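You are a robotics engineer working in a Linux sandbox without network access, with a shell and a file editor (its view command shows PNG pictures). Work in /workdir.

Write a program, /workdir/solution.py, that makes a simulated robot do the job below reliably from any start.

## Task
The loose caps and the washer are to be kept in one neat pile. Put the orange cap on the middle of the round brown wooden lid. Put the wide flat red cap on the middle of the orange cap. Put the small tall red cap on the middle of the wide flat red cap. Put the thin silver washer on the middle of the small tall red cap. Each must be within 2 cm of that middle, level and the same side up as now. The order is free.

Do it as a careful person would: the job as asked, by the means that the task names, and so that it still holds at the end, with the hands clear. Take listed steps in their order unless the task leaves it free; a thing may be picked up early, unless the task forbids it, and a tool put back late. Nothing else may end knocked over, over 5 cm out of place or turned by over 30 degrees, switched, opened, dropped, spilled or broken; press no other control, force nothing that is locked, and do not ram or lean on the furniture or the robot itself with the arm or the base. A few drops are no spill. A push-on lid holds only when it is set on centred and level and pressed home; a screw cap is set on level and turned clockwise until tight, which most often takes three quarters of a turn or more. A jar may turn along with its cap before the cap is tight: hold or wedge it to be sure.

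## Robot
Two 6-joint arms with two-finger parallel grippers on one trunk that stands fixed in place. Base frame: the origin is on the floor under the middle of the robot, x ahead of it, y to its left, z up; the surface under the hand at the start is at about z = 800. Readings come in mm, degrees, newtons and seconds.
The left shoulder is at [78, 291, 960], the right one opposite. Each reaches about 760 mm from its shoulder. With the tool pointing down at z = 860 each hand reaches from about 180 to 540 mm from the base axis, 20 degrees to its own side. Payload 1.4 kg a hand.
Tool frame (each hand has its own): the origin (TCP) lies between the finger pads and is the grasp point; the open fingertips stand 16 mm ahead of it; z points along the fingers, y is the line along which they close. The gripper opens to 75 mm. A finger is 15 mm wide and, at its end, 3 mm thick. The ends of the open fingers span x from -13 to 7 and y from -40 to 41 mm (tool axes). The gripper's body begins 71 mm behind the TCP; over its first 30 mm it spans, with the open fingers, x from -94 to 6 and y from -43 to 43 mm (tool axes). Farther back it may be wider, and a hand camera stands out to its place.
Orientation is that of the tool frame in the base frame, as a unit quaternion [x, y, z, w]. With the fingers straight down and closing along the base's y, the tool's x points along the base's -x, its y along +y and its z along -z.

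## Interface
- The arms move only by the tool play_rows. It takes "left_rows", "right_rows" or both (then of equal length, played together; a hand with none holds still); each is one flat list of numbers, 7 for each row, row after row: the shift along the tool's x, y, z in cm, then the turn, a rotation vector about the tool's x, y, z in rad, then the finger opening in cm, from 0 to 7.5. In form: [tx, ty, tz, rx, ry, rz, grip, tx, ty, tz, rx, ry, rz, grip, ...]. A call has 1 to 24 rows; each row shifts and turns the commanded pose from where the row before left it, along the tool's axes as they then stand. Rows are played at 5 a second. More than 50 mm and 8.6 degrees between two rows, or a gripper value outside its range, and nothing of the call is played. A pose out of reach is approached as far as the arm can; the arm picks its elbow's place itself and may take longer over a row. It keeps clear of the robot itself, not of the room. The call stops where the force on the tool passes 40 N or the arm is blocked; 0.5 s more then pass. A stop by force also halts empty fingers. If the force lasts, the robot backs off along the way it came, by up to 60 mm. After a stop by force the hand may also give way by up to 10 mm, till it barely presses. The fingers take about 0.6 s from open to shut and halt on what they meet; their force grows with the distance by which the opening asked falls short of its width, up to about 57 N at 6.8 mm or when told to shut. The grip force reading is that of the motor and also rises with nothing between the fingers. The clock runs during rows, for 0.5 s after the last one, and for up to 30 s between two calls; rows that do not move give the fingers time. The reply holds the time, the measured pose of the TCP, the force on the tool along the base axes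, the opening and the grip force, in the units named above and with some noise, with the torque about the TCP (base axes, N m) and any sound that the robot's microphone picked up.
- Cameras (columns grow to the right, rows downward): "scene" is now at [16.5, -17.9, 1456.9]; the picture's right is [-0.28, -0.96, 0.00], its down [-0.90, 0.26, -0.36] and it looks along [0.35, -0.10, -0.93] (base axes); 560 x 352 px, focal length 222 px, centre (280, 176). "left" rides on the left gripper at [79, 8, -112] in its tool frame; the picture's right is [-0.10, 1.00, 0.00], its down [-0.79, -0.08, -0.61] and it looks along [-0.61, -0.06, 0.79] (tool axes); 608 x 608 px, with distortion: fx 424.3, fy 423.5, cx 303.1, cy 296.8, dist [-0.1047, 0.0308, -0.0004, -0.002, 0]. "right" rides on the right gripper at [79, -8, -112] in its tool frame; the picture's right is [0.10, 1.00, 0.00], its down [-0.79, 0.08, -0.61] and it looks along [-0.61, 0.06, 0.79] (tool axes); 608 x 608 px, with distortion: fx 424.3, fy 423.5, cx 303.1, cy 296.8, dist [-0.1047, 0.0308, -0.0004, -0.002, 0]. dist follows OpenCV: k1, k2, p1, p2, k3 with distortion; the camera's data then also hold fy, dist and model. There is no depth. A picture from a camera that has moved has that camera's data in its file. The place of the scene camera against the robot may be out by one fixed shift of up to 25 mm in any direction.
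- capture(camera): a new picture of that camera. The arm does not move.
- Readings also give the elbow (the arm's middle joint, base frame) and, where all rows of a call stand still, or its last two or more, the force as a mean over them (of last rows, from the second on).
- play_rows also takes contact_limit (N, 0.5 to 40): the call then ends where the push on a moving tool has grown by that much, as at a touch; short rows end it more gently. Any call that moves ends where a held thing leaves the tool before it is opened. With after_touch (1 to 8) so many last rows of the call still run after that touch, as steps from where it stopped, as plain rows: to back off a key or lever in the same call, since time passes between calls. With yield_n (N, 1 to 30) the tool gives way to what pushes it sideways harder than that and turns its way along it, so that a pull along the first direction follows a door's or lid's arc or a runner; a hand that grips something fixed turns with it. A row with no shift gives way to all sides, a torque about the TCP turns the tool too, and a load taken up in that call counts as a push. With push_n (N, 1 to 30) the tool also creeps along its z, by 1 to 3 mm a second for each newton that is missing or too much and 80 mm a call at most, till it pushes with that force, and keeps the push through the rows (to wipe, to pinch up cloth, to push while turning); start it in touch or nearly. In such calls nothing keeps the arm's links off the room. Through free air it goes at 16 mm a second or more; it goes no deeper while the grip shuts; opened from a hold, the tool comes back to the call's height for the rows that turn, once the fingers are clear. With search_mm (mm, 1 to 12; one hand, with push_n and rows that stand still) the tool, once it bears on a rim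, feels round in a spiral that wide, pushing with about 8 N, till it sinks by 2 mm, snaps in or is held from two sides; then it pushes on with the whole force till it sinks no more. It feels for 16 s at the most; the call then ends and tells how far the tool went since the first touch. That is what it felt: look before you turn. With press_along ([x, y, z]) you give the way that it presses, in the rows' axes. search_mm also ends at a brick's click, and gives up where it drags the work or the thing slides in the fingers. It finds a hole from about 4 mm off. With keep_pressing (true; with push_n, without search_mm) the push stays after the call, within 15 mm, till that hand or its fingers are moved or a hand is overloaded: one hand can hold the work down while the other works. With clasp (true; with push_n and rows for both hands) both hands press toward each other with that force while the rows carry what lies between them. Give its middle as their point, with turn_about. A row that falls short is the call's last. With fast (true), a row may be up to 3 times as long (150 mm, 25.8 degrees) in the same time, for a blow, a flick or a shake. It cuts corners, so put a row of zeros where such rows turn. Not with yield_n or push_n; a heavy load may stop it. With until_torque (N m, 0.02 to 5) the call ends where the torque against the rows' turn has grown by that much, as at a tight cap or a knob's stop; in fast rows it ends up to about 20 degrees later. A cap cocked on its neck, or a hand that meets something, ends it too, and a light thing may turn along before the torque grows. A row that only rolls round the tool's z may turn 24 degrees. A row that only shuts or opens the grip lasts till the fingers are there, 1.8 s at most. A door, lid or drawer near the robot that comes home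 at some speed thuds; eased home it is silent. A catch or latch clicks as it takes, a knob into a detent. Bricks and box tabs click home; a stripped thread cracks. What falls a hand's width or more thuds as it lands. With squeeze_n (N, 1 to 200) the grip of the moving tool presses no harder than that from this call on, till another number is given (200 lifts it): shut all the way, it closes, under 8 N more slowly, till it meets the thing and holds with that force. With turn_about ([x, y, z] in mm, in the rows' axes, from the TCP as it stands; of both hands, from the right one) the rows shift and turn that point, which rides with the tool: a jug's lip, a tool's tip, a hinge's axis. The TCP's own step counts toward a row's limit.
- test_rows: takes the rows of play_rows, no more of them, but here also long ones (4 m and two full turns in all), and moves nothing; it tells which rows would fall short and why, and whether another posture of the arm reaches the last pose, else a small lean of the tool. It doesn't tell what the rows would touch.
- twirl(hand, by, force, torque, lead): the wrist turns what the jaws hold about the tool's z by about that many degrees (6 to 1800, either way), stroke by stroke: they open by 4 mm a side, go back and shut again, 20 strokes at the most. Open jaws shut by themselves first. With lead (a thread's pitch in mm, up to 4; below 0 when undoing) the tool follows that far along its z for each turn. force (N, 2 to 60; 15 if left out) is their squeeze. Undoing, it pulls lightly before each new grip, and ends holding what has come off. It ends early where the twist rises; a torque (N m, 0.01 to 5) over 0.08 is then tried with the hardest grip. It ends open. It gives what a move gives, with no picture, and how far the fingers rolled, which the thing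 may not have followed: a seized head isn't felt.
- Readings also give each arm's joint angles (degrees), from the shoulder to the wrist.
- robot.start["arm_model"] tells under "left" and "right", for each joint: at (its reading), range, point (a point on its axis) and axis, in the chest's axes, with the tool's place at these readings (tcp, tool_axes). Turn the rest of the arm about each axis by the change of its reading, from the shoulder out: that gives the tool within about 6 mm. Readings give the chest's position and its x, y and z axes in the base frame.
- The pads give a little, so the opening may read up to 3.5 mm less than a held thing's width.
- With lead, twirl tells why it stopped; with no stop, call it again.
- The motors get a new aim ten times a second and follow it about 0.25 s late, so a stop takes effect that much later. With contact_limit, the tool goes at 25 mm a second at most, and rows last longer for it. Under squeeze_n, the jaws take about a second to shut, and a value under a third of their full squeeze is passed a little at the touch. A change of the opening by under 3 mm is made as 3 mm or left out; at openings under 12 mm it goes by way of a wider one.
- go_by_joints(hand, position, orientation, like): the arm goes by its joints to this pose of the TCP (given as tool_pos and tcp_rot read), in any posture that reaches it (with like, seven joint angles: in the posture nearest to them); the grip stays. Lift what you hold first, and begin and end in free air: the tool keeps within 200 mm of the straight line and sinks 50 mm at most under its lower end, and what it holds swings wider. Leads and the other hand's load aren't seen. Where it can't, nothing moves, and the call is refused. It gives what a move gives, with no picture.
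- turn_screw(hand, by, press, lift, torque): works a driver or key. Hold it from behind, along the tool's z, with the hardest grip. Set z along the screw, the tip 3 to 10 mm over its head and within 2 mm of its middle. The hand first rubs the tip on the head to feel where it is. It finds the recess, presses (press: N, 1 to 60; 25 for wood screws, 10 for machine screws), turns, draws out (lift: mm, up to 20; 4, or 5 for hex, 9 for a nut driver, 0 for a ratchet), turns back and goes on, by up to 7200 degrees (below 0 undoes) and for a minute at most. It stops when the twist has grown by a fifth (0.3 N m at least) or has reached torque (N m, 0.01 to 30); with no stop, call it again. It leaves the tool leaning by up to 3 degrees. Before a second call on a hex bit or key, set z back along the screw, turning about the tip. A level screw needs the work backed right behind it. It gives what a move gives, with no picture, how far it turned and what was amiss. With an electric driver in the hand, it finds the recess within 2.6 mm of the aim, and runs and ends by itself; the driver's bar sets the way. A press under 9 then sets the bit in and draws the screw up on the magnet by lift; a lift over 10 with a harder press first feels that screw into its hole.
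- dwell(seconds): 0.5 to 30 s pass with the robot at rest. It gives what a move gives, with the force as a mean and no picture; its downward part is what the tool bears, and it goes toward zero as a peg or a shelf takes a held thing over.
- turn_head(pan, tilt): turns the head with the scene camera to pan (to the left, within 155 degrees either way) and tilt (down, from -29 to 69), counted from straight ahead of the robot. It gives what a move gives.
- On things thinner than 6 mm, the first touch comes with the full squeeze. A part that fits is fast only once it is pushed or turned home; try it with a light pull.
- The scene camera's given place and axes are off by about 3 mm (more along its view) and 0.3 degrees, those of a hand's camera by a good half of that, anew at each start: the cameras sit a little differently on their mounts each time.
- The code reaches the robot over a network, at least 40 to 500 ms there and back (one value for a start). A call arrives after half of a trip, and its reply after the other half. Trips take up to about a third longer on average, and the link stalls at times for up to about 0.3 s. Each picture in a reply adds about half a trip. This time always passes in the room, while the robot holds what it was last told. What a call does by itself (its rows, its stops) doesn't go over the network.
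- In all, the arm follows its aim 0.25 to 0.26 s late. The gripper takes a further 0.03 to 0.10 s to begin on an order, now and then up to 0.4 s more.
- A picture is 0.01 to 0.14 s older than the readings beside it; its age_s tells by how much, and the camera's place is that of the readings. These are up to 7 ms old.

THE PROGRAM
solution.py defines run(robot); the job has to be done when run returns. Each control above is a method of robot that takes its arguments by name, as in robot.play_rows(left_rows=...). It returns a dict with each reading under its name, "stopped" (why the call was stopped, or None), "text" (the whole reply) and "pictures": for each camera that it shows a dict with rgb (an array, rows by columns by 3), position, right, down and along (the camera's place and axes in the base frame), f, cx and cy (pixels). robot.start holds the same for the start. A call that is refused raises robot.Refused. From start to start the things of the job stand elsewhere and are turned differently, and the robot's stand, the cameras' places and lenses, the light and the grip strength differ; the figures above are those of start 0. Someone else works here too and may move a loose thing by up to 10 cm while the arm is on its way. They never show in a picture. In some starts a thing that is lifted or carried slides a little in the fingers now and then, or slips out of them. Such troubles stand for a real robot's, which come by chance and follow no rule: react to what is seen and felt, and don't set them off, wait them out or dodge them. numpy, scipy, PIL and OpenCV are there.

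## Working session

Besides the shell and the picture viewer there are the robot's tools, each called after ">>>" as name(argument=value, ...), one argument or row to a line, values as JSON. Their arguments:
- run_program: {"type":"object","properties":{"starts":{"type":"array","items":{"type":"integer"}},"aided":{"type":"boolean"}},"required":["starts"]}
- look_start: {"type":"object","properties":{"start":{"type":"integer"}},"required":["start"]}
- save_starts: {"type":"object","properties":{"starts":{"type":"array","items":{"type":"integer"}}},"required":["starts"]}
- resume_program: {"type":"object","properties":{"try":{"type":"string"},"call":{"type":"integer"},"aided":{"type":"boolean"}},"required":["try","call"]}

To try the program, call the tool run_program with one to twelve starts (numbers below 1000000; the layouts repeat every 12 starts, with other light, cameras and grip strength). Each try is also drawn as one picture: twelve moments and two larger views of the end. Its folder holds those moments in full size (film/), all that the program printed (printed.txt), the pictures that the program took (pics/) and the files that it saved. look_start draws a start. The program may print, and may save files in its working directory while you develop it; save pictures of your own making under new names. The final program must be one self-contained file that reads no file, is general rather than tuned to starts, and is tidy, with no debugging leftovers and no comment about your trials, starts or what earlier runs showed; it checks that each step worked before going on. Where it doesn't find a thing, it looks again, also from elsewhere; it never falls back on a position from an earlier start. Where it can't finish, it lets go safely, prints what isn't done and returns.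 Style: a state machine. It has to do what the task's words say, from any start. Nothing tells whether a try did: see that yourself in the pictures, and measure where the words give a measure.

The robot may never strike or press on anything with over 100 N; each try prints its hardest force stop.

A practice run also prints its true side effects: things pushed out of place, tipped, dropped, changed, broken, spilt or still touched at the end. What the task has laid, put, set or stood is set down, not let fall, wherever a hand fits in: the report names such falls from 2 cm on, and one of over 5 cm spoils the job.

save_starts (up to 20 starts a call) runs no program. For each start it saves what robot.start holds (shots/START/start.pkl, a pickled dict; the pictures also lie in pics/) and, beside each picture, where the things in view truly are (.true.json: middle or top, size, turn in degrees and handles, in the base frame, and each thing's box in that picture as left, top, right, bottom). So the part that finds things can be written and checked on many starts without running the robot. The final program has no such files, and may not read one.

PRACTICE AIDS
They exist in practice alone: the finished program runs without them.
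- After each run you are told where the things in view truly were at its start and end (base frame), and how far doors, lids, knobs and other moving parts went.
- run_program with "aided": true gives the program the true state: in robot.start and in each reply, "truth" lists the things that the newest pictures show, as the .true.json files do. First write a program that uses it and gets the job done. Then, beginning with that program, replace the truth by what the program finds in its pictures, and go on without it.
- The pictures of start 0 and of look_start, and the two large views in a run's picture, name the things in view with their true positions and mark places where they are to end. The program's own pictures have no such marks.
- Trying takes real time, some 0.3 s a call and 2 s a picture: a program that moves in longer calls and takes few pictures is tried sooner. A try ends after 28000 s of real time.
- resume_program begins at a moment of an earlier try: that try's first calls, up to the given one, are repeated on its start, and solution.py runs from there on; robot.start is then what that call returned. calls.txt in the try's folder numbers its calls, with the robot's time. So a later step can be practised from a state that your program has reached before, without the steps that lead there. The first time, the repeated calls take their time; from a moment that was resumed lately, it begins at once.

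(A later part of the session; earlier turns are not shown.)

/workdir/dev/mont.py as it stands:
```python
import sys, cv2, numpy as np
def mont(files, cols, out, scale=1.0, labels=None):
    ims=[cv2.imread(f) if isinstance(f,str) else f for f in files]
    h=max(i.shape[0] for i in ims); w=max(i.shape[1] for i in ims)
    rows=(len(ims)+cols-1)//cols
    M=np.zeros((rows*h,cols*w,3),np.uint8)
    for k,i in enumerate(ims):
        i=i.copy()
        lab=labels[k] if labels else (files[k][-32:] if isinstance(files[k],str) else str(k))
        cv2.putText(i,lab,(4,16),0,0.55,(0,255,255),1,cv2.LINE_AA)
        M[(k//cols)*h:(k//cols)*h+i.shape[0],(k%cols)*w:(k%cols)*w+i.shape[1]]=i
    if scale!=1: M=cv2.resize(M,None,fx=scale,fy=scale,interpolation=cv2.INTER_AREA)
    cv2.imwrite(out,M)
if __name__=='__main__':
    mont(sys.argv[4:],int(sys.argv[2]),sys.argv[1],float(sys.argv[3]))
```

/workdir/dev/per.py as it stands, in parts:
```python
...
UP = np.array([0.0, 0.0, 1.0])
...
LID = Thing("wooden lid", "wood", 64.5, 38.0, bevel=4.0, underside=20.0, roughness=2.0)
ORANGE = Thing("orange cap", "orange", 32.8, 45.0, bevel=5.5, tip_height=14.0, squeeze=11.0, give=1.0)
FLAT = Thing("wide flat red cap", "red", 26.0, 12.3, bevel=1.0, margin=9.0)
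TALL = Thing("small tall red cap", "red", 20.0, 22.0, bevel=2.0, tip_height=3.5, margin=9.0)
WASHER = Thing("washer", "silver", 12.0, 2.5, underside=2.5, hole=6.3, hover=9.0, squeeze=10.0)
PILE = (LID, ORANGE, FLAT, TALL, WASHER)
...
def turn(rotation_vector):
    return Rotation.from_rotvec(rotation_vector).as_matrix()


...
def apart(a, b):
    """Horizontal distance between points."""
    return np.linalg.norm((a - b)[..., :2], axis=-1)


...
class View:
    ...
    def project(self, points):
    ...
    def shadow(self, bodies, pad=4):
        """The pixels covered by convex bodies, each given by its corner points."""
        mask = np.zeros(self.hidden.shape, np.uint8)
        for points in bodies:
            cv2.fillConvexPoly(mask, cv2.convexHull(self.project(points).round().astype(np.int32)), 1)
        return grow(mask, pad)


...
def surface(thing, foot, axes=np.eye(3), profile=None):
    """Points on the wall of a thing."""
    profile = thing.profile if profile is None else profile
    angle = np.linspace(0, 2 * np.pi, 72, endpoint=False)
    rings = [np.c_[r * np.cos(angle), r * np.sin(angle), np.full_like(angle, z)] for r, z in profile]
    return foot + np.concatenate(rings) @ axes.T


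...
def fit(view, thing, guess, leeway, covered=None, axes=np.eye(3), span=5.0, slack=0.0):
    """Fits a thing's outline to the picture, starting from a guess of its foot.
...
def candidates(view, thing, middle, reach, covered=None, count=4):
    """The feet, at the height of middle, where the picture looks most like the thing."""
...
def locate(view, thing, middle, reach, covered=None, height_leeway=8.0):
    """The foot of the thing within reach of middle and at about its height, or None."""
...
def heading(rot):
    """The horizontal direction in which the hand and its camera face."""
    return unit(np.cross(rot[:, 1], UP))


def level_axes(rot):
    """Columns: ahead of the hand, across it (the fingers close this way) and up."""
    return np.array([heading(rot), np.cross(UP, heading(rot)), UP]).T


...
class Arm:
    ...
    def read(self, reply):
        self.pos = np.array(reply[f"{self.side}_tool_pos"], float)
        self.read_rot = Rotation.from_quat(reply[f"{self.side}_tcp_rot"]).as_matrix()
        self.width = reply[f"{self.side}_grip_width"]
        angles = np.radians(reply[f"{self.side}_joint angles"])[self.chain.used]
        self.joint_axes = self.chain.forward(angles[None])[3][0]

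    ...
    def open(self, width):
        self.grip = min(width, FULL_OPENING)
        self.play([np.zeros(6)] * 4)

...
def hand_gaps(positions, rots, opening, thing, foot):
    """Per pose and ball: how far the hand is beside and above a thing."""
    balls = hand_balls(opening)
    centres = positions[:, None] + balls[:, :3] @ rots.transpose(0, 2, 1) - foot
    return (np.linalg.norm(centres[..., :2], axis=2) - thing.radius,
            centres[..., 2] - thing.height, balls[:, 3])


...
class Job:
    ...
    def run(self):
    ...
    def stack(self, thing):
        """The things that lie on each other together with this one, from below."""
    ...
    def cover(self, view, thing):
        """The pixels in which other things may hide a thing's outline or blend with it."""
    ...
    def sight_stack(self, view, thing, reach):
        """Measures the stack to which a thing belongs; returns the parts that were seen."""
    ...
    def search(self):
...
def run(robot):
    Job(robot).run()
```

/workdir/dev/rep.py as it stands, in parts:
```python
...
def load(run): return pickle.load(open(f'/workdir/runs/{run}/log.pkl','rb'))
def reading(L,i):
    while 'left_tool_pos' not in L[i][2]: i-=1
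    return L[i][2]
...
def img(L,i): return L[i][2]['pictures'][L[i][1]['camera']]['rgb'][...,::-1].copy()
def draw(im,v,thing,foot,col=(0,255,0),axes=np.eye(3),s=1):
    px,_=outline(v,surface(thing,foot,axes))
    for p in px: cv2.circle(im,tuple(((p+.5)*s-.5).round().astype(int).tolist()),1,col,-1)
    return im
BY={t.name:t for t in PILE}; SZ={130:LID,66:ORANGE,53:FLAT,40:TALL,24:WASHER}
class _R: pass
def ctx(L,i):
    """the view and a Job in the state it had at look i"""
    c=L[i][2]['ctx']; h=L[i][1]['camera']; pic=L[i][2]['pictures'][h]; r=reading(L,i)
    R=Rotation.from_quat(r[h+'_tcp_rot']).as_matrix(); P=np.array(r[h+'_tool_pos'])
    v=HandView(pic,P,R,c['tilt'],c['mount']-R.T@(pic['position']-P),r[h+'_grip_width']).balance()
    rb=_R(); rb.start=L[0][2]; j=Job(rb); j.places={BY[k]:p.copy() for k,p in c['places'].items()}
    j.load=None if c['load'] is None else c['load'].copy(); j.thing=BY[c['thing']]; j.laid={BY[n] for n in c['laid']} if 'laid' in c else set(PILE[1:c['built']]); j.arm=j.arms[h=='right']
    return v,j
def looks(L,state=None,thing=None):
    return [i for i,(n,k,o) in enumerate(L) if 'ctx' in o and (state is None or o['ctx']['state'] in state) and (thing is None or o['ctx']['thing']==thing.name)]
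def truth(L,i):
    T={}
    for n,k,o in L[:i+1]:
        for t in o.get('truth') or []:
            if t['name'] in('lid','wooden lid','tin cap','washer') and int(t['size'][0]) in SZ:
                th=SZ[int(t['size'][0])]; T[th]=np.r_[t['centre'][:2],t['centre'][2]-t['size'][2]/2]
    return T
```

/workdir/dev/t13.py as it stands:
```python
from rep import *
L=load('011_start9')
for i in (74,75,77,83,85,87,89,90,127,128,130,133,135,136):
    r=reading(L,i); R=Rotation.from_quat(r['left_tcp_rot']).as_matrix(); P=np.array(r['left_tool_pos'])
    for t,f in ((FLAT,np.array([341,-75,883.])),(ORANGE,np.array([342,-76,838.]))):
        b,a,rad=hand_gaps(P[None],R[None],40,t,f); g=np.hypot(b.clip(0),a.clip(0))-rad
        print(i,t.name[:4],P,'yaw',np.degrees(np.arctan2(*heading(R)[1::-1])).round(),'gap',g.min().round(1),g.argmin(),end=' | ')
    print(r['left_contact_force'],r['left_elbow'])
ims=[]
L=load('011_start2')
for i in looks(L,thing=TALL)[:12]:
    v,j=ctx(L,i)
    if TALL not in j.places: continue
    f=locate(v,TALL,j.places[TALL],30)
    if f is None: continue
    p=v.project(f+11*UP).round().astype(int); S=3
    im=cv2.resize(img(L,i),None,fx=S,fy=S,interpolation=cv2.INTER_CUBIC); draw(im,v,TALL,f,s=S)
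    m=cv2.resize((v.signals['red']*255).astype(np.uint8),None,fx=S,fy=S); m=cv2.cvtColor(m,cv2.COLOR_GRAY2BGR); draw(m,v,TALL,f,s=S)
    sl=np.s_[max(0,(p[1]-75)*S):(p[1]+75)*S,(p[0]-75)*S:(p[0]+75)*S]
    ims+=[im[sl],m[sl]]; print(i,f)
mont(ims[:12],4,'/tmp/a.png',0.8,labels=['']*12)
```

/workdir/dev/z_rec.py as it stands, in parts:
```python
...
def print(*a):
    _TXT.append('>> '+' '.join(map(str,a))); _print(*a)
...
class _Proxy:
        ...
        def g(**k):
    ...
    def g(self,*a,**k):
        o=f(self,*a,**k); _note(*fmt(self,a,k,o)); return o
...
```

View /tmp/a.png

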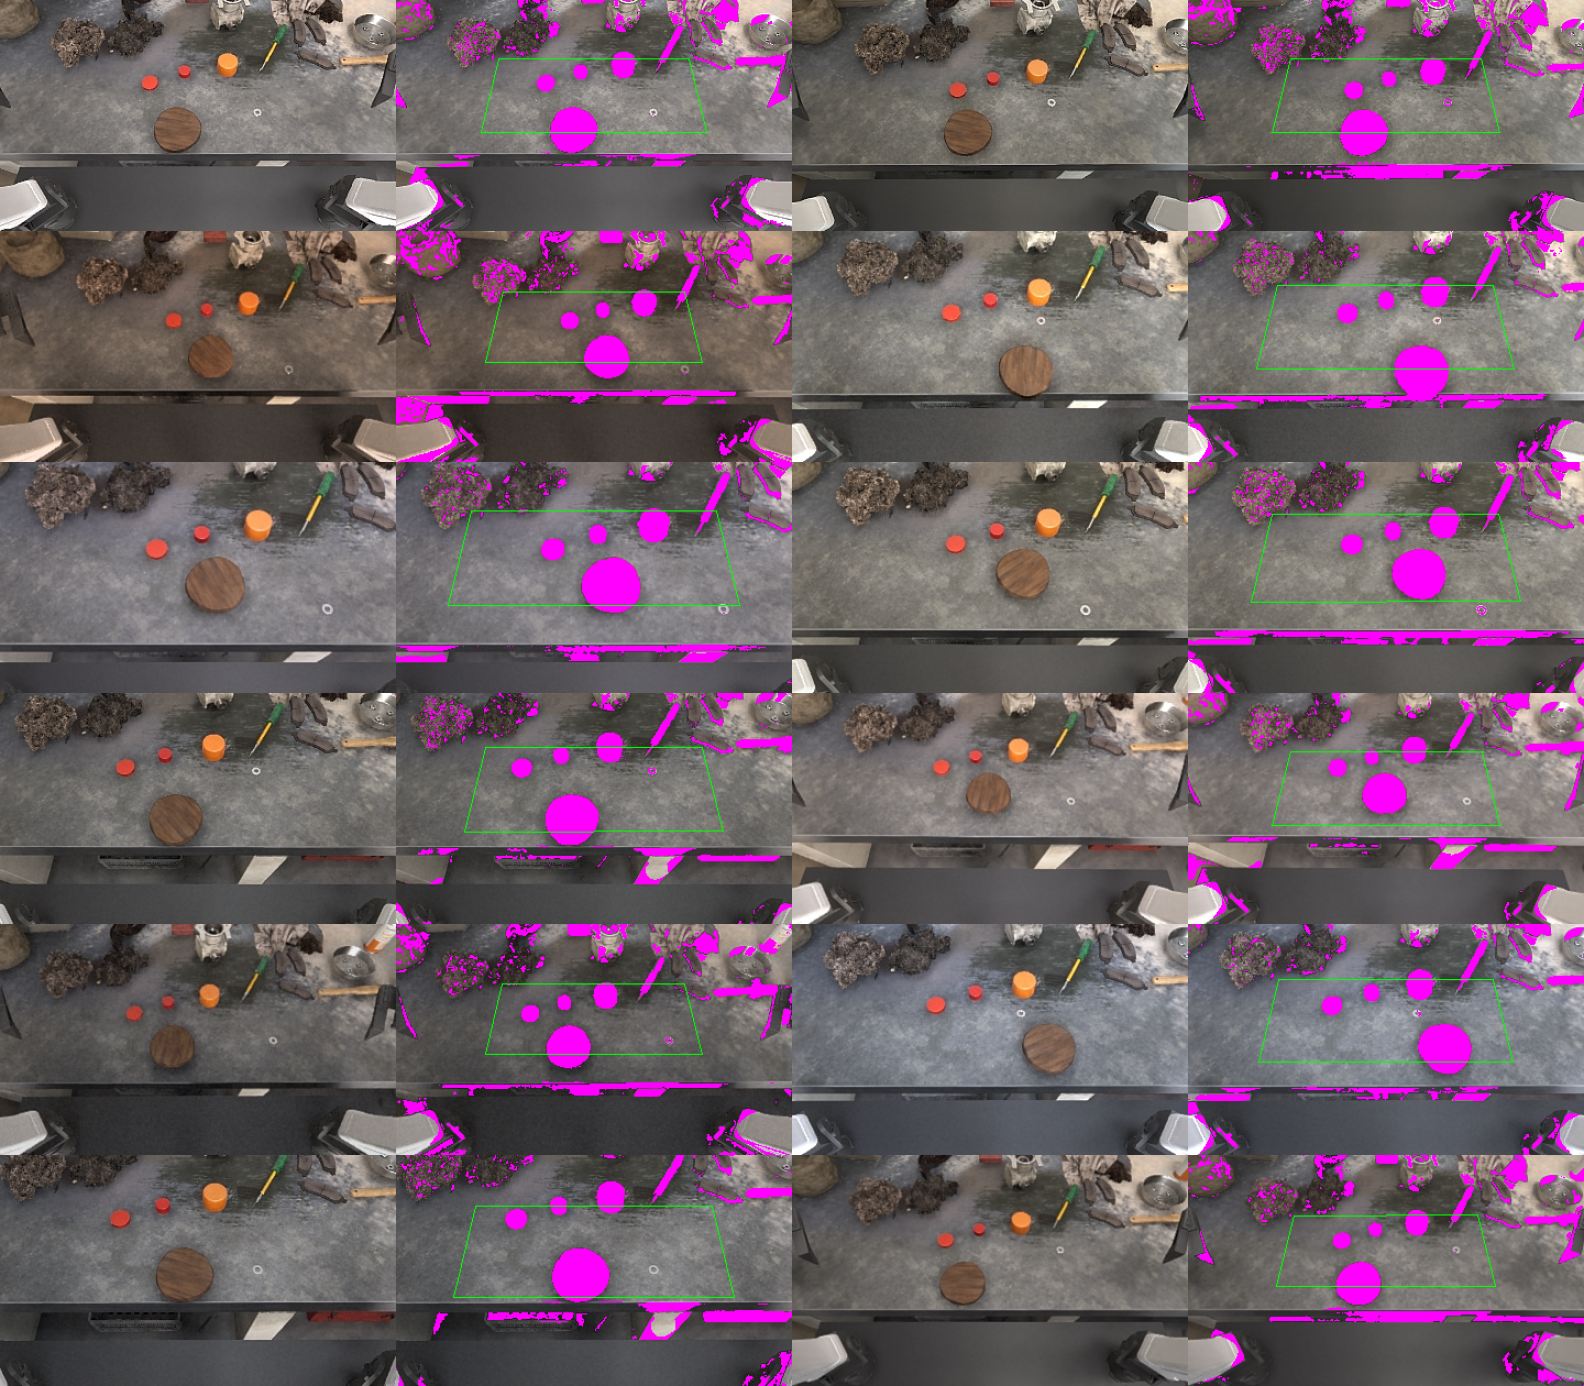

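```bash
cd /workdir/dev; sed -i 's/^class _R: pass/class _R: Refused=RuntimeError/' rep.py; cat >> rep.py <<'E'
def rowpath(L,i):
    """commanded poses of call i, started from the reading before it"""
    k=L[i][1]; h='left' if 'left_rows' in k else 'right'; r=reading(L,i-1)
    R=Rotation.from_quat(r[h+'_tcp_rot']).as_matrix(); P=np.array(r[h+'_tool_pos']); Ps=[P]; Rs=[R]
    for row in np.reshape(k[h+'_rows'],(-1,7)):
        P=P+R@row[:3]*10; R=R@turn(row[3:6]); Ps.append(P); Rs.append(R)
    return np.array(Ps),np.array(Rs)
E
cat > t14.py <<'E'
from rep import *
L=load('011_start9')
print(L[90][2]['text'][:400]); print(L[77][2]['text'][:400])
c=L[129][2]['ctx']['places']; print(c)
for i in range(105,140):
    if L[i][0]!='play_rows': continue
    P,R=rowpath(L,i)
    b,a,rad=hand_gaps(P,R,50,FLAT,c[FLAT.name]); g=np.hypot(b.clip(0),a.clip(0))-rad
    k=np.unravel_index(g.argmin(),g.shape)
    if g.min()<60: print(i,'left' if 'left_rows' in L[i][1] else 'right',len(P),'gap',g.min().round(),k,P[k[0]],b[k].round(),a[k].round(),L[i][2]['text'].split('\n')[0][:80])
P,R=rowpath(L,127); print(P)
E
python3 t14.py; sed -n '337,345p' ../runs/011_start9/trace.txt | cut -c1-150; ls ../runs/011_start9/film; python3 t13.py | tail -8
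```

```text
t: 132.8
left_tool_pos: [304.7, -247.9, 863.5]
left_tcp_rot: [0.383, 0.887, -0.128, 0.225]
left_contact_force: [-0.3, -1.1, -1.0]
left_torque: [0.08, 0.03, 0.0]
left_grip_width: 38.5
left_grip_force: 15.4
left_joint angles: [66.5, 74.5, 0.0, 14.8, 61.4, 96.6, 18.0]
left_elbow: [169.8, 48.0, 1031.0]
left hand out of reach, approached as far as the arm can: row 1 (row 1: the arm is stretched; short 
t: 120.9
left_tool_pos: [305.9, -251.9, 866.2]
left_tcp_rot: [0.384, 0.883, -0.137, 0.234]
left_contact_force: [-4.8, 9.7, 0.5]
left_torque: [-0.08, -0.07, 0.06]
left_grip_width: 38.5
left_grip_force: 15.1
left_joint angles: [66.5, 70.4, 0.0, 22.9, 55.9, 96.6, 17.7]
left_elbow: [167.0, 54.0, 1049.1]
left hand out of reach, approached as far as the arm can: row 7 (row 7: the arm is stretched; short
{'wooden lid': array([342.5, -66.3, 799. ]), 'washer': array([ 272., -212.,  800.]), 'orange cap': array([342.5, -67.5, 836. ]), 'wide flat red cap': array([342. , -65.6, 880. ])}
105 left 25 gap 58.0 (np.int64(0), np.int64(6)) [479.9 -24.2 865.5] 76.0 26.0 t: 156.9
109 right 20 gap 43.0 (np.int64(19), np.int64(12)) [318.5 -84.8 949.1] 12.0 52.0 t: 165.5
111 right 20 gap 45.0 (np.int64(0), np.int64(12)) [315.3 -87.3 950.5] 15.0 53.0 t: 171.5
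116 left 5 gap 55.0 (np.int64(3), np.int64(6)) [478.1 -21.5 857.4] 75.0 18.0 t: 181.4
118 left 5 gap 52.0 (np.int64(2), np.int64(6)) [476.2 -20.  838.9] 74.0 -0.0 t: 183.4
119 left 2 gap 53.0 (np.int64(1), np.int64(6)) [478.9 -23.  828.7] 75.0 -11.0 t: 184.4
120 left 2 gap 51.0 (np.int64(1), np.int64(4)) [477.2 -22.3 824.4] 90.0 46.0 t: 185.3
121 left 2 gap 51.0 (np.int64(1), np.int64(4)) [478.2 -22.3 823.1] 91.0 44.0 t: 186.3
122 left 2 gap 53.0 (np.int64(0), np.int64(6)) [478.4 -22.2 826.3] 75.0 -13.0 t: 187.2
123 left 2 gap 52.0 (np.int64(0), np.int64(6)) [477.9 -22.5 826.7] 74.0 -13.0 t: 188.2
124 left 7 gap 51.0 (np.int64(0), np.int64(6)) [476.9 -22.8 830.3] 73.0 -9.0 t: 191.6
125 left 3 gap 52.0 (np.int64(1), np.int64(6)) [477.7 -22.9 839.7] 74.0 0.0 t: 192.7
127 left 25 gap 34.0 (np.int64(14), np.int64(13)) [ 362.  -118.7  931.2] 29.0 34.0 t: 199.1
138 left 25 gap 28.0 (np.int64(11), np.int64(13)) [290.1 -81.9 936.1] 9.0 37.0 t: 217.5
[[ 477.1  -21.8  839.6]
 [ 477.1  -21.8  841. ]
 [ 477.1  -21.8  845.1]
 [ 477.1  -21.8  851.8]
 [ 477.   -21.8  861.1]
 [ 477.   -21.8  872.9]
 [ 471.3  -27.1  884.2]
 [ 462.4  -34.5  895. ]
 [ 452.2  -43.1  906.9]
 [ 440.9  -52.5  919.6]
 [ 428.7  -62.8  932.8]
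 [ 413.9  -75.4  939.7]
 [ 395.9  -88.7  935.6]
 [ 378.5 -103.2  935.5]
 [ 362.  -118.7  931.2]
 [ 344.9 -133.1  931.3]
 [ 328.7 -146.7  929.1]
 [ 315.  -156.8  913.9]
 [ 303.5 -166.1  901.4]
 [ 293.2 -174.5  889.6]
 [ 283.9 -181.9  878.9]
 [ 276.  -188.4  869.4]
 [ 269.3 -193.8  861.5]
 [ 264.2 -198.4  855.5]
 [ 260.8 -202.5  852.3]]
== SET_DOWN -> CHOOSE [small tall red cap]
== CHOOSE -> APPROACH [washer]
    plan right lean 0 yaw 17.2 goal [ 303.6 -234.2  832.4] small tall red cap
  #138 t217.5 l n24 [255.9, 311.3, 982.1] w 74.8 gf 0.0 Fz 0.3 
  #139 t220.1 l n9 [248.5, 429.6, 1000.7] w 74.8 gf 0.0 Fz 0.7 
      err [-1.5 -0.4  0.7] [ 0.6  0.6 -0. ] 
  #140 t223.9 r n13 [258.5, -284.7, 931.6] w 38.9 gf 0.2 Fz 0.5 
      err [-1.5  0.5 -2.3] [-0.3  0.4  0.5] 
  #141 capture {'camera': 'right'}
00_0s.png
01_16s.png
02_42s.png
03_60s.png
04_77s.png
05_99s.png
06_117s.png
07_147s.png
08_171s.png
09_203s.png
10_257s.png
11_298s.png
136 wide [ 300.9 -231.2  832.9] yaw -47.0 gap 64.2 5 | 136 oran [ 300.9 -231.2  832.9] yaw -47.0 gap 63.6 5 | [0.8, -1.9, 2.2] [163.1, 66.9, 1081.2]
58 [533.6  85.4 795.7]
60 [532.9  82.8 797.8]
62 [532.6  82.5 798.7]
116 [376.7 -99.1 792.6]
118 [376.5 -96.9 793.8]
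120 [376.  -97.4 793.9]
137 [376.9 -98.8 792.2]
```

View /tmp/a.png

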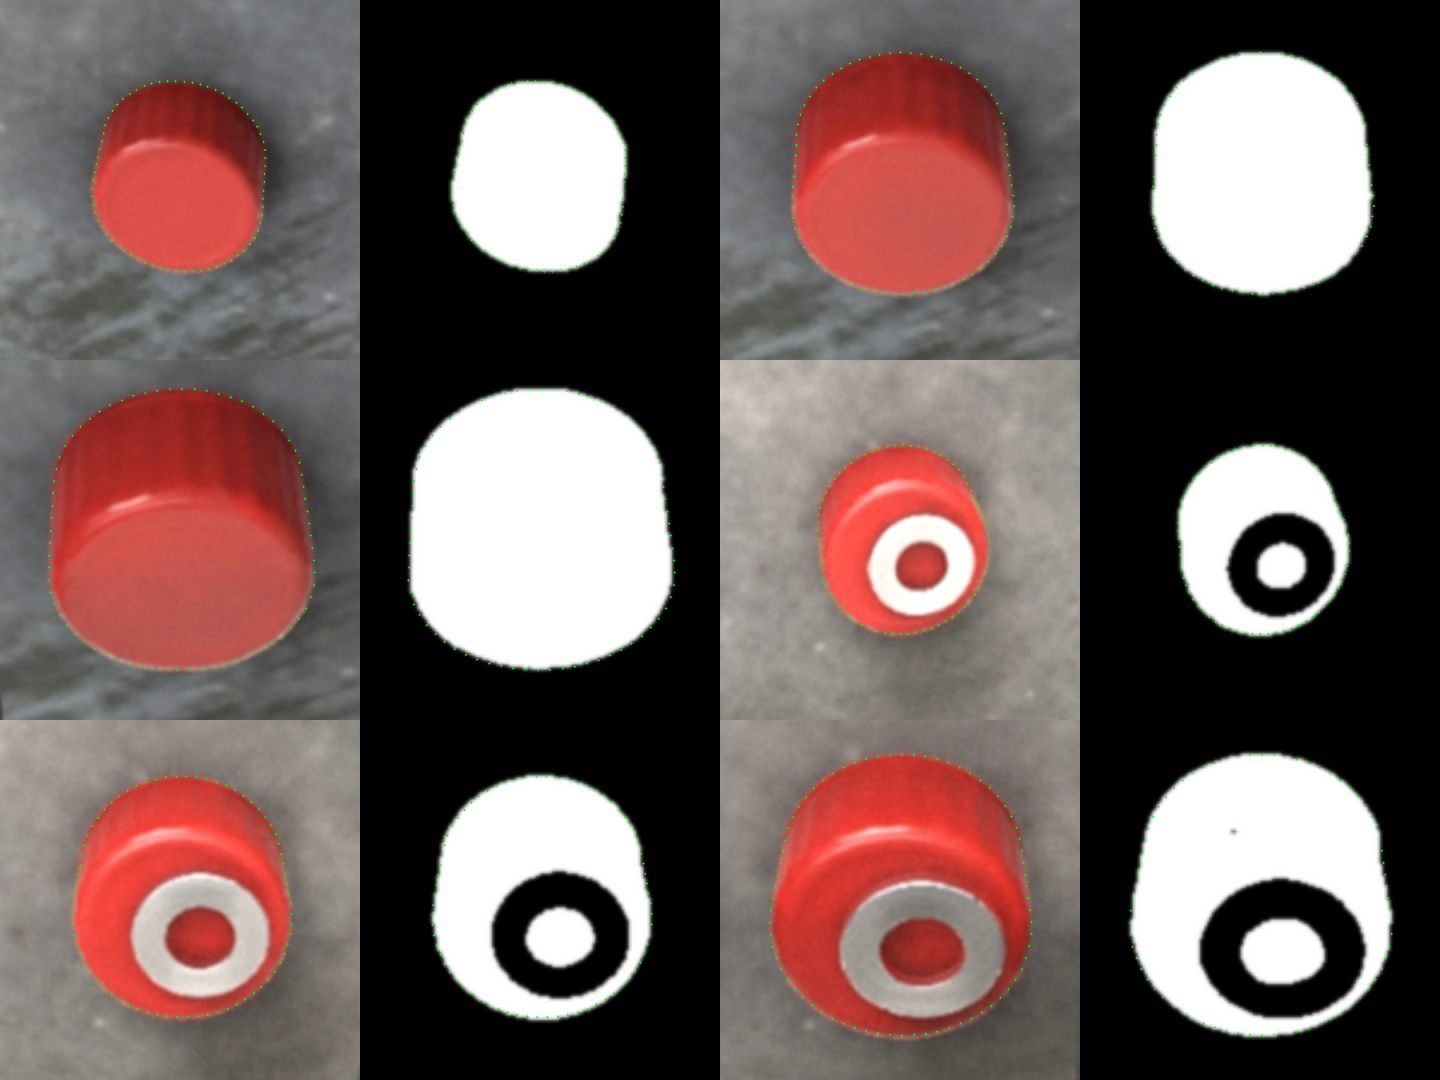

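```bash
cd /workdir/dev; cat > t14.py <<'E'
from rep import *
L=load('011_start9')
P,R=rowpath(L,138)
for p,r in zip(P,R):
    print(p,np.degrees(np.arctan2(*heading(r)[1::-1])).round(),'tips',p+r@(0,40,16),p+r@(0,-40,16),'cam',p+r@(79,8,-112))
print(L[138][2]['text'][:900]); print([list(L[i][2].get('pictures',{})) for i in (136,137,138)])
for i in range(126,140):
    print(i,[(t['name'],t['centre']) for t in L[i][2].get('truth') or [] if t['name']=='tin cap'])
E
python3 t14.py; ls ../runs/011_start9/pics | sed -n '1,8p'; ls ../runs/011_start9/pics | wc -l
```

```text
[ 301.3 -232.4  878.3] -47.0 tips [ 335.4 -211.7  862. ] [ 276.6 -265.8  866.7] cam [ 225.9 -133.5  936.5]
[ 301.3 -232.4  879.9] -47.0 tips [ 335.4 -211.7  863.6] [ 276.6 -265.7  868.3] cam [ 225.9 -133.5  938. ]
[ 301.3 -232.4  884.6] -47.0 tips [ 335.4 -211.7  868.3] [ 276.6 -265.7  873. ] cam [ 225.9 -133.4  942.8]
[ 302.2 -228.3  893.8] -46.0 tips [ 336.  -207.2  877.4] [ 278.1 -262.3  882.6] cam [ 224.9 -130.   950.5]
[ 302.  -217.1  893.7] -45.0 tips [ 335.3 -195.2  877.3] [ 278.7 -251.5  882.4] cam [ 222.5 -120.7  950.6]
[ 300.8 -203.4  894.1] -44.0 tips [ 333.4 -180.7  877.5] [ 278.3 -238.4  883. ] cam [ 219.2 -109.1  951.5]
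[ 299.5 -188.9  902.2] -42.0 tips [ 331.4 -165.3  885.4] [ 277.9 -224.6  891.1] cam [215.7 -96.8 960.1]
[ 298.1 -172.8  912.4] -40.0 tips [ 329.2 -148.3  895.5] [ 277.5 -209.1  901.5] cam [212.  -83.3 970.9]
[ 295.5 -154.6  926.1] -39.0 tips [ 325.7 -129.   909.1] [ 275.9 -191.4  915.1] cam [207.5 -68.3 986.4]
[ 294.8 -135.7  934.1] -36.0 tips [ 323.8 -109.   916.7] [ 276.6 -173.2  923.4] cam [203.6 -52.3 993.9]
[ 292.5 -109.7  934.9] -34.0 tips [320.1 -81.7 917.3] [ 276.1 -148.1  924.4] cam [198.  -30.8 995.7]
[290.1 -81.9 936.1] -31.0 tips [316.  -52.5 918.2] [ 275.6 -121.1  925.7] cam [192.3  -8.1 998. ]
[287.6 -52.5 935.7] -27.0 tips [311.7 -21.7 917.6] [275.1 -92.5 925.4] cam [186.5  15.8 998.7]
[285. -22. 933.] -24.0 tips [307.1  10.1 914.7] [274.7 -62.6 922.8] cam [180.8  40.3 997.1]
[282.1   9.1 927.8] -21.0 tips [302.1  42.5 909.2] [274.1 -32.  917.6] cam [175.3  65.3 993.2]
[277.1  42.3 929.9] -17.0 tips [294.7  76.9 911.2] [271.2   0.9 919.6] cam [168.5  91.9 997.8]
[274.1  74.4 935.4] -14.0 tips [289.4 110.  916.6] [270.6  32.7 925.1] cam [ 163.5  117.3 1004.5]
[271.3 107.1 940.9] -11.0 tips [284.6 143.5 922.3] [269.9  65.3 930.4] cam [ 159.   143.6 1011.1]
[268.4 139.2 946.5] -7.0 tips [279.3 176.4 927.8] [269.5  97.4 935.9] cam [ 154.7  168.6 1017.6]
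[265.6 170.8 952. ] -4.0 tips [274.1 208.7 933.4] [269.1 129.2 941.2] cam [ 150.8  193.  1024. ]
[262.8 201.6 957.4] -0.0 tips [269. 240. 939.] [268.7 160.4 946.3] cam [ 147.4  216.6 1030.2]
[260.2 231.3 962.7] 3.0 tips [264.  270.2 944.5] [268.4 190.6 951.3] cam [ 144.5  239.3 1036.2]
[261.  259.3 972.2] 6.0 tips [262.9 298.4 954.2] [271.6 219.1 960.7] cam [ 144.4  260.5 1044.7]
[258.7 286.7 977. ] 9.0 tips [258.4 326.  959.4] [271.2 247.2 965.1] cam [ 142.6  281.2 1050.2]
[256.6 312.2 980.9] 12.0 tips [254.2 351.6 963.6] [270.9 273.5 968.5] cam [ 141.6  300.5 1055.1]
t: 217.5
left_tool_pos: [255.9, 311.3, 982.1]
left_tcp_rot: [-0.106, 0.977, 0.001, 0.186]
left_contact_force: [2.8, -0.8, 0.3]
left_torque: [0.03, 0.01, 0.11]
left_grip_width: 74.8
left_grip_force: 0.0
left_joint angles: [-4.4, -27.5, 0.0, 125.0, 61.1, 90.8, 7.9]
left_elbow: [-41.1, 292.1, 1194.1]
right_tool_pos: [252.6, -431.4, 999.1]
right_tcp_rot: [0.215, 0.969, -0.016, 0.118]
right_contact_force: [-0.8, 1.2, -0.7]
right_torque: [-0.05, 0.03, -0.04]
right_grip_width: 75.0
right_grip_force: 0.0
right_joint angles: [-34.9, -11.1, 0.0, 109.4, 68.4, 86.6, -9.5]
right_elbow: [34.9, -281.8, 1219.0]
left joints allow a turn about the tool's z of: [140.0, -120.0]
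chest position: [-0.1, 0.0, 960.0]
chest axes: [[1.0, 0.0, 0.0], [0.0, 1.0, 0.0], [0.0, 0.0, 1.0]]
head pan, tilt: [-0.1, 60.0]
[[], [], []]
126 [('tin cap', [339.0, -64.0, 889.0])]
127 [('tin cap', [339.0, -64.0, 889.0])]
128 [('tin cap', [339.0, -64.0, 889.0])]
129 [('tin cap', [339.0, -64.0, 889.0])]
130 [('tin cap', [339.0, -64.0, 889.0])]
131 [('tin cap', [339.0, -64.0, 889.0])]
132 [('tin cap', [339.0, -64.0, 889.0])]
133 [('tin cap', [339.0, -64.0, 889.0])]
134 [('tin cap', [339.0, -64.0, 889.0])]
135 [('tin cap', [339.0, -64.0, 889.0])]
136 [('tin cap', [339.0, -64.0, 889.0])]
137 [('tin cap', [339.0, -64.0, 889.0])]
138 [('tin cap', [346.0, 16.0, 825.0])]
139 [('tin cap', [346.0, 16.0, 825.0])]
000_left.json
000_left.png
000_right.json
000_right.png
000_scene.json
000_scene.png
005_scene.json
005_scene.png
106
```

View /workdir/runs/011_start9/film/10_257s.png

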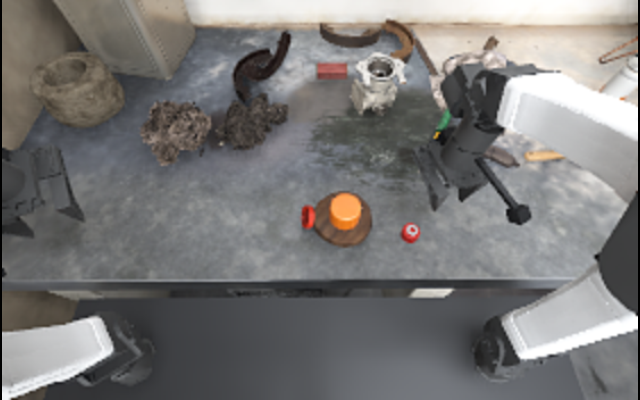

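```bash
cd /workdir/dev; cat > t15.py <<'E'
# frame error of each arm (vision foot - truth) at approach/inspect looks in aided runs
from rep import *
import glob,os
from multiprocessing import Pool
def one(run):
    L=load(run); out=[]
    for i in looks(L,state=('grasp',)):
        c=L[i][2]['ctx']
        if c['load'] is not None: continue
        v,j=ctx(L,i); th=j.thing
        if th not in j.places: continue
        f=locate(v,th,j.places[th],15)
        T=truth(L,i)
        if f is None or th not in T: continue
        h=L[i][1]['camera']; r=reading(L,i)
        # touch level: next ease call
        out.append((run,h,th.name[:9],*(f-T[th]),r[h+'_joint angles'][3]))
    return out
runs=[os.path.basename(r) for p in('007','008','010','011') for r in sorted(glob.glob(f'/workdir/runs/{p}_*'))]
runs=[r for r in runs if any('ctx' in o for n,k,o in load(r))]
with Pool(8) as p: res=p.map(one,runs)
for r,o in zip(runs,res):
    seen=set(); s=r[:3]+r[9:]
    for x in o:
        if x[1:3] in seen: continue
        seen.add(x[1:3]); s+=f' | {x[1][0]} {x[2][:4]} {x[3]:.0f},{x[4]:.0f},{x[5]:.0f} e{x[6]:.0f}'
    print(s)
E
nproc; python3 t15.py
```

```text
2
00810 | r oran 6,-0,-6 e59 | l wide 1,1,-4 e71 | l smal 2,2,-5 e54 | r wash 4,0,-6 e84
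00811 | r oran 2,-0,-1 e62 | l wide 2,-1,-3 e70 | l smal 2,-4,-2 e60 | r wash 1,2,-2 e123
0084 | r oran 2,4,2 e64 | l wide 4,4,-5 e82 | l smal 6,7,-5 e61 | r wash -1,6,1 e122
0085 | r oran 1,0,2 e71 | l wide 1,-7,-4 e76 | r smal 1,2,1 e64 | r wash -0,2,1 e112
0086 | r oran 3,4,-2 e71 | l wide 2,-3,-2 e73 | r smal 4,7,-3 e63 | r wash 0,1,-4 e132
0087 | r oran 3,10,1 e68 | l wide 4,-2,-3 e78 | r smal 2,14,0 e59 | r wash -1,10,-3 e89
0088 | r oran 1,-1,-2 e71 | l wide 0,-6,-1 e85 | l smal -1,-8,1 e61 | r wash 1,1,-2 e123
0089 | r oran 1,-1,-2 e68 | l wide 0,-14,0 e94 | l smal -2,-18,3 e64 | r wash 1,-2,-2 e141
010100 | r oran 0,3,3 e67 | l wide 1,6,1 e76 | l smal 4,9,-3 e65 | r wash -2,6,2 e124
010103 | r oran 5,7,1 e69 | l wide 5,-3,-4 e78 | r smal 2,15,-0 e58 | r wash -0,11,-4 e89
010108 | r oran 2,0,-0 e63 | l wide 1,-3,-2 e88 | l smal 0,-5,-1 e63 | r wash 5,0,-2 e133
010110 | r oran 3,9,6 e55 | l wide 0,-3,-1 e68 | l smal 1,-6,1 e62 | r wash 1,9,0 e119
0110 | r oran 2,-0,1 e64 | l wide 2,-2,-2 e87 | r smal -0,5,2 e54 | r wash -1,1,-4 e117
0111 | r oran 1,1,1 e67 | l wide 3,-3,-3 e110 | l smal 2,-4,-2 e70 | r wash 1,2,1 e86 | r smal 2,4,-3 e75
01110 | r oran 6,0,-6 e59 | l wide 2,1,-4 e71 | r smal 4,8,-4 e52 | r wash -0,1,-5 e72
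0112 | r oran 3,10,4 e56 | l wide 2,-4,-5 e68 | l smal 3,-7,-1 e62 | r wash -0,10,-4 e108 | r smal 1,8,-6 e98
0116 | r oran 3,4,-2 e72 | l wide 1,-3,-3 e74 | r smal 5,6,-3 e52 | r wash 2,3,-3 e134
0119 | r oran 1,-1,-2 e68 | l wide 0,-14,1 e93 | l smal -0,-15,5 e74 | r wash 0,-3,-1 e132 | r smal 1,-0,-4 e122
```

```bash
cd /workdir/dev; cat > t16.py <<'E'
from rep import *
import glob,os
from multiprocessing import Pool
def one(run):
    L=load(run); s=run[:3]+run[9:]
    for i in looks(L,state=('carry','inspect')):
        v,j=ctx(L,i); st=L[i][2]['ctx']['state']
        if j.thing in(WASHER,) and st=='carry': continue
        top=j.stack(LID)[-1]
        if apart(j.places[top],v.tool_pos)>90: continue
        seen=j.sight_stack(v,top,60)
        s+=f' {st[0]}:'+''.join(('LOFTW'[PILE.index(t)] if t in seen else '-') for t in j.stack(LID))
    return s
runs=[os.path.basename(r) for p in('009','011') for r in sorted(glob.glob(f'/workdir/runs/{p}_*'))]
with Pool(2) as p:
    for s in p.imap(one,runs): print(s[:150])
E
python3 t16.py
```

```text
009100 c:L i:LO c:LO i:LOF c:LOF i:LOFT i:LOF-W
009101 c:L i:LO c:LO i:LOF c:LOF i:LOFT i:LOF-W
009102 c:L i:LO c:LO i:LOF c:LOF i:LOFT i:LOF-W
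009103 c:L i:LO c:LO i:LOF c:LOF i:LOFT i:LOF-W
009104 c:L i:LO c:LO i:LOF c:LOF i:LOFT i:LOF-W
009105 c:L i:LO c:LO i:LOF c:LOF i:LOFT i:LOF-W
009106 c:L i:LO c:LO i:LOF c:LOF i:LOFT i:LOF-W
009107 c:L i:LO c:LO i:LOF c:LOF i:LOFT i:LOF-W
009108 c:L i:LO c:LO i:LOF c:LOF i:LOFT i:LOF-W
009109 c:L i:LO c:LO i:LOF c:LOF i:LOFT i:LOFTW
009110 c:L i:LO c:LO i:LOF c:LOF i:LOFT
009111 c:L i:LO c:LO i:LOF c:LOF i:LOFT i:LOF-W
0110 c:L i:LO c:LO i:LOF c:LOF i:LOFTW
0111 c:L i:LO c:LO i:LOF c:LOF i:LOF-W
01110 c:L i:LO c:LO i:LOF i:LOF i:LOF i:LOF i:LOF i:LOF i:LOF i:LOF i:LOF i:LOF
0112 c:L i:LO c:LO i:LOF i:LOF i:LOF i:LOF i:LOF i:LOF i:LOF i:LOF i:LOF i:LOF
0116 c:L i:LO c:LO i:LOF c:LOF i:LOF-W
0119 c:L i:LO c:LO i:LOF i:LOF c:LO- i:LO--W
```

```bash
cd /workdir/dev; cat > t17.py <<'E'
from rep import *
ims=[]
for run in ('009_start100','009_start103','011_start1','011_start6'):
    L=load(run); i=looks(L,state=('inspect',))[-1]
    v,j=ctx(L,i); j.sight_stack(v,LID,60); cov=j.cover(v,TALL)
    c=candidates(v,TALL,j.places[TALL],24,cov); print(run,c,j.places[TALL],[fit(v,TALL,g,(50,50,1.5),cov) for g in [j.places[TALL]]+[x[0] for x in c]])
    im=img(L,i); m=im.copy(); m[cov]//=2; m[v.signals['red']>.5,0]=255; draw(m,v,TALL,j.places[TALL])
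    p=v.project(j.places[TALL]).round().astype(int); sl=np.s_[max(0,p[1]-150):p[1]+150,p[0]-150:p[0]+150]
    ims+=[im[sl],m[sl]]
mont(ims,4,'/tmp/a.png',1.0,labels=['']*12)
E
python3 t17.py
```

```text
009_start100 [(array([265.9,  61.4, 899.2]), np.float64(0.40841617286194065))] [268.9  64.4 899.2] [Sighting(foot=array([268.7,  63. , 899.4]), seen=np.float64(0.2222222222222222), agreed=np.float64(0.5714285714285714)), Sighting(foot=array([268.7,  63. , 899.4]), seen=np.float64(0.20833333333333334), agreed=np.float64(0.5357142857142857))]
009_start103 [(array([253. , -77.6, 896.2]), np.float64(0.4315830040299757))] [259.  -74.6 896.2] [Sighting(foot=array([259.8, -73.5, 895.6]), seen=np.float64(0.25), agreed=np.float64(0.6)), Sighting(foot=array([259.8, -73.5, 895.6]), seen=np.float64(0.25), agreed=np.float64(0.6))]
011_start1 [(array([ 298.2, -151.3,  892.6]), np.float64(0.3588441194673454))] [ 295.2 -151.3  892.6] [Sighting(foot=array([ 297.3, -150.6,  891.7]), seen=np.float64(0.2638888888888889), agreed=np.float64(0.6333333333333333)), Sighting(foot=array([ 296.9, -150.7,  891.8]), seen=np.float64(0.25), agreed=np.float64(0.6))]
011_start6 [(array([306.1, -10.7, 892.4]), np.float64(0.41229133887288233))] [306.1 -10.7 892.4] [Sighting(foot=array([306.3,  -7.4, 891.7]), seen=np.float64(0.25), agreed=np.float64(0.6)), Sighting(foot=array([306.3,  -7.4, 891.7]), seen=np.float64(0.25), agreed=np.float64(0.6))]
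```

View /tmp/a.png

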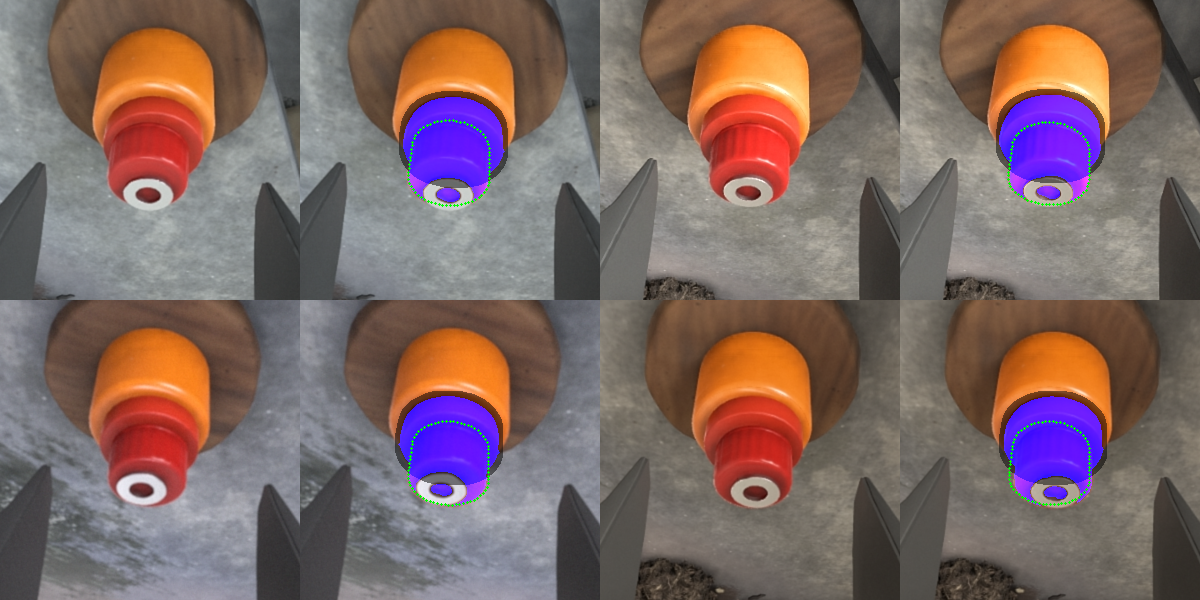

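```bash
cd /workdir/dev; cat > t18.py <<'E'
import sys,re,glob,collections,numpy as np
R=collections.defaultdict(list)
for f in sorted(sum([glob.glob(f'/workdir/runs/{p}_*/trace.txt') for p in sys.argv[1:]],[])):
    lines=open(f).read().split('\n')
    for n,l in enumerate(lines):
        if l.startswith('== SET_DOWN ->') and 'CARRY' not in l:
            k=n
            while 'capture' not in lines[k]: k-=1
            seg=lines[k:n]; calls=[(i,x) for i,x in enumerate(seg) if x.startswith('  #') and ' w ' in x]
            vec=lambda s:np.array(eval(re.search(r'\[.*?\]',s).group(0).replace('[ ','[').replace(' ]',']').replace(',',' ').split('[')[1].rstrip(']').strip().replace('   ',' ').replace('  ',' ').replace('  ',' ').replace(' ',',')))
            down=vec(calls[0][1])-vec(seg[calls[0][0]+1])-(0,0,4)
            ease=[x for i,x in calls if ' n1 ' in x and not seg[i+1].strip().startswith('err')][0]
            R[l.split('[')[1][:9]].append(vec(ease)-down)
for k,v in R.items():
    v=np.array(v); print(k,len(v),'z',np.sort(v[:,2]).round().astype(int).tolist(),'xy max',np.sort(np.hypot(v[:,0],v[:,1]))[-4:].round(1))
E
python3 t18.py 008 009 010 011
```

```text
orange ca 30 z [-6, -6, -5, -3, -3, -3, -2, -2, -2, -2, -2, -1, -1, -1, -1, -1, -1, -1, -1, -1, -1, -1, -1, -1, -1, -1, 0, 0, 0, 0] xy max [2.4 2.5 2.6 3.3]
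wide flat 30 z [-3, -3, -2, -2, -2, -2, -2, -2, -2, -2, -2, -2, -2, -2, -2, -2, -1, -1, -1, -1, -1, -1, -1, -1, -1, -1, -1, 0, 1, 2] xy max [1.6 1.7 2.  2.1]
small tal 35 z [-13, -6, -6, -3, -2, -2, -2, -2, -2, -2, -2, -1, -1, -1, -1, -1, -1, 0, 0, 0, 0, 0, 0, 0, 0, 0, 0, 0, 0, 0, 1, 1, 1, 1, 5] xy max [1.9 2.1 2.9 3.2]
washer] 29 z [0, 1, 1, 2, 2, 3, 3, 4, 4, 4, 4, 4, 4, 4, 4, 4, 5, 5, 5, 5, 5, 5, 5, 5, 5, 5, 5, 5, 6] xy max [1.3 1.7 1.8 1.9]
```

```bash
cd /workdir/dev; cat > t19.py <<'E'
from rep import *
from dataclasses import replace
data=[]
for s in (0,1,2,6,9,10):
    L=load(f'011_start{s}')
    ii=[i for i in looks(L,thing=TALL,state=('approach','grasp')) if 'washer' in L[i][2]['ctx']['laid'] and L[i][2]['ctx']['load'] is None][:3]
    for i in ii:
        v,j=ctx(L,i); f=locate(v,TALL,j.places[TALL],60); w=locate(v,WASHER,f+22*UP,20); T=truth(L,i)
        data.append((v,f,w,T[WASHER]-T[TALL]))
for r,h,b in ((20,22,2),(19.8,22,2),(19.6,22,2),(19.8,21.7,2),(19.8,22,2.6),(19.6,22,1.5),(19.7,21.6,2)):
    t=replace(TALL,radius=r,height=h,bevel=b,roughness=0.05); o=[]
    for v,f,w,d in data:
        s=fit(v,t,f,(50,50,20),v.shadow([surface(WASHER,w)],2)); e=(w-s.foot-d)@level_axes(v.tool_rot); o.append([*e,s.agreed*100])
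    o=np.array(o); print(r,h,b,o.mean(0),o.std(0))
# lid: relative to the orange on it
data=[]
for run in [f'011_start{s}' for s in (0,1,2,6,9,10)]+[f'008_start{s}' for s in range(4,12)]+[f'010_start{s}' for s in (100,103,108,110)]:
    L=load(run)
    for i in looks(L,state=('inspect',))[:1]:
        v,j=ctx(L,i); j.sight_stack(v,LID,60); T=truth(L,i)
        data.append((v,j.places[LID],j.places[ORANGE],T[ORANGE]-T[LID],j.cover(v,LID)))
for r,u,b in ((64.5,20,4),(64.5,10,4),(64.5,2,4),(65.5,20,4),(65.5,10,4),(63.5,10,4),(65,14,2)):
    t=replace(LID,radius=r,underside=u,bevel=b); o=[]
    for v,f,w,d,c in data:
        s=fit(v,t,np.r_[f[:2],w[2]-38],(50,50,1.5),c); e=(w-s.foot-d)@level_axes(v.tool_rot); o.append([*e,s.agreed*100])
    o=np.array(o); print(r,u,b,o.mean(0),o.std(0))
E
python3 t19.py
```

```text
20 22 2 [ -1.8  -0.5   4.1 100. ] [0.3 0.5 0.9 0. ]
19.8 22 2 [ -1.   -0.4   2.5 100. ] [0.3 0.4 0.7 0. ]
19.6 22 2 [ -0.1  -0.2   1.  100. ] [0.3 0.4 0.6 0. ]
19.8 21.7 2 [ -0.7  -0.3   2.  100. ] [0.3 0.4 0.7 0. ]
19.8 22 2.6 [ -0.6  -0.3   1.7 100. ] [0.3 0.4 0.7 0. ]
19.6 22 1.5 [ -0.4  -0.2   1.7 100. ] [0.3 0.4 0.6 0. ]
19.7 21.6 2 [ -0.3  -0.2   1.  100. ] [0.3 0.4 0.7 0. ]
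64.5 20 4 [  3.5  -0.   -0.2 100. ] [0.5 0.5 0.1 0. ]
64.5 10 4 [-0.2 -0.2  0.  99.8] [0.4 0.4 0.1 0.6]
64.5 2 4 [-3.3 -0.3  0.1 98.5] [0.4 0.4 0.1 1.6]
65.5 20 4 [  2.3  -0.1   0.2 100. ] [0.5 0.5 0.1 0. ]
65.5 10 4 [-1.4 -0.2  0.4 99.5] [0.4 0.4 0.  1. ]
63.5 10 4 [  0.9  -0.1  -0.4 100. ] [0.4 0.4 0.1 0. ]
65 14 2 [ 0.7 -0.1  0.4 99.7] [0.5 0.4 0.  0.7]
```

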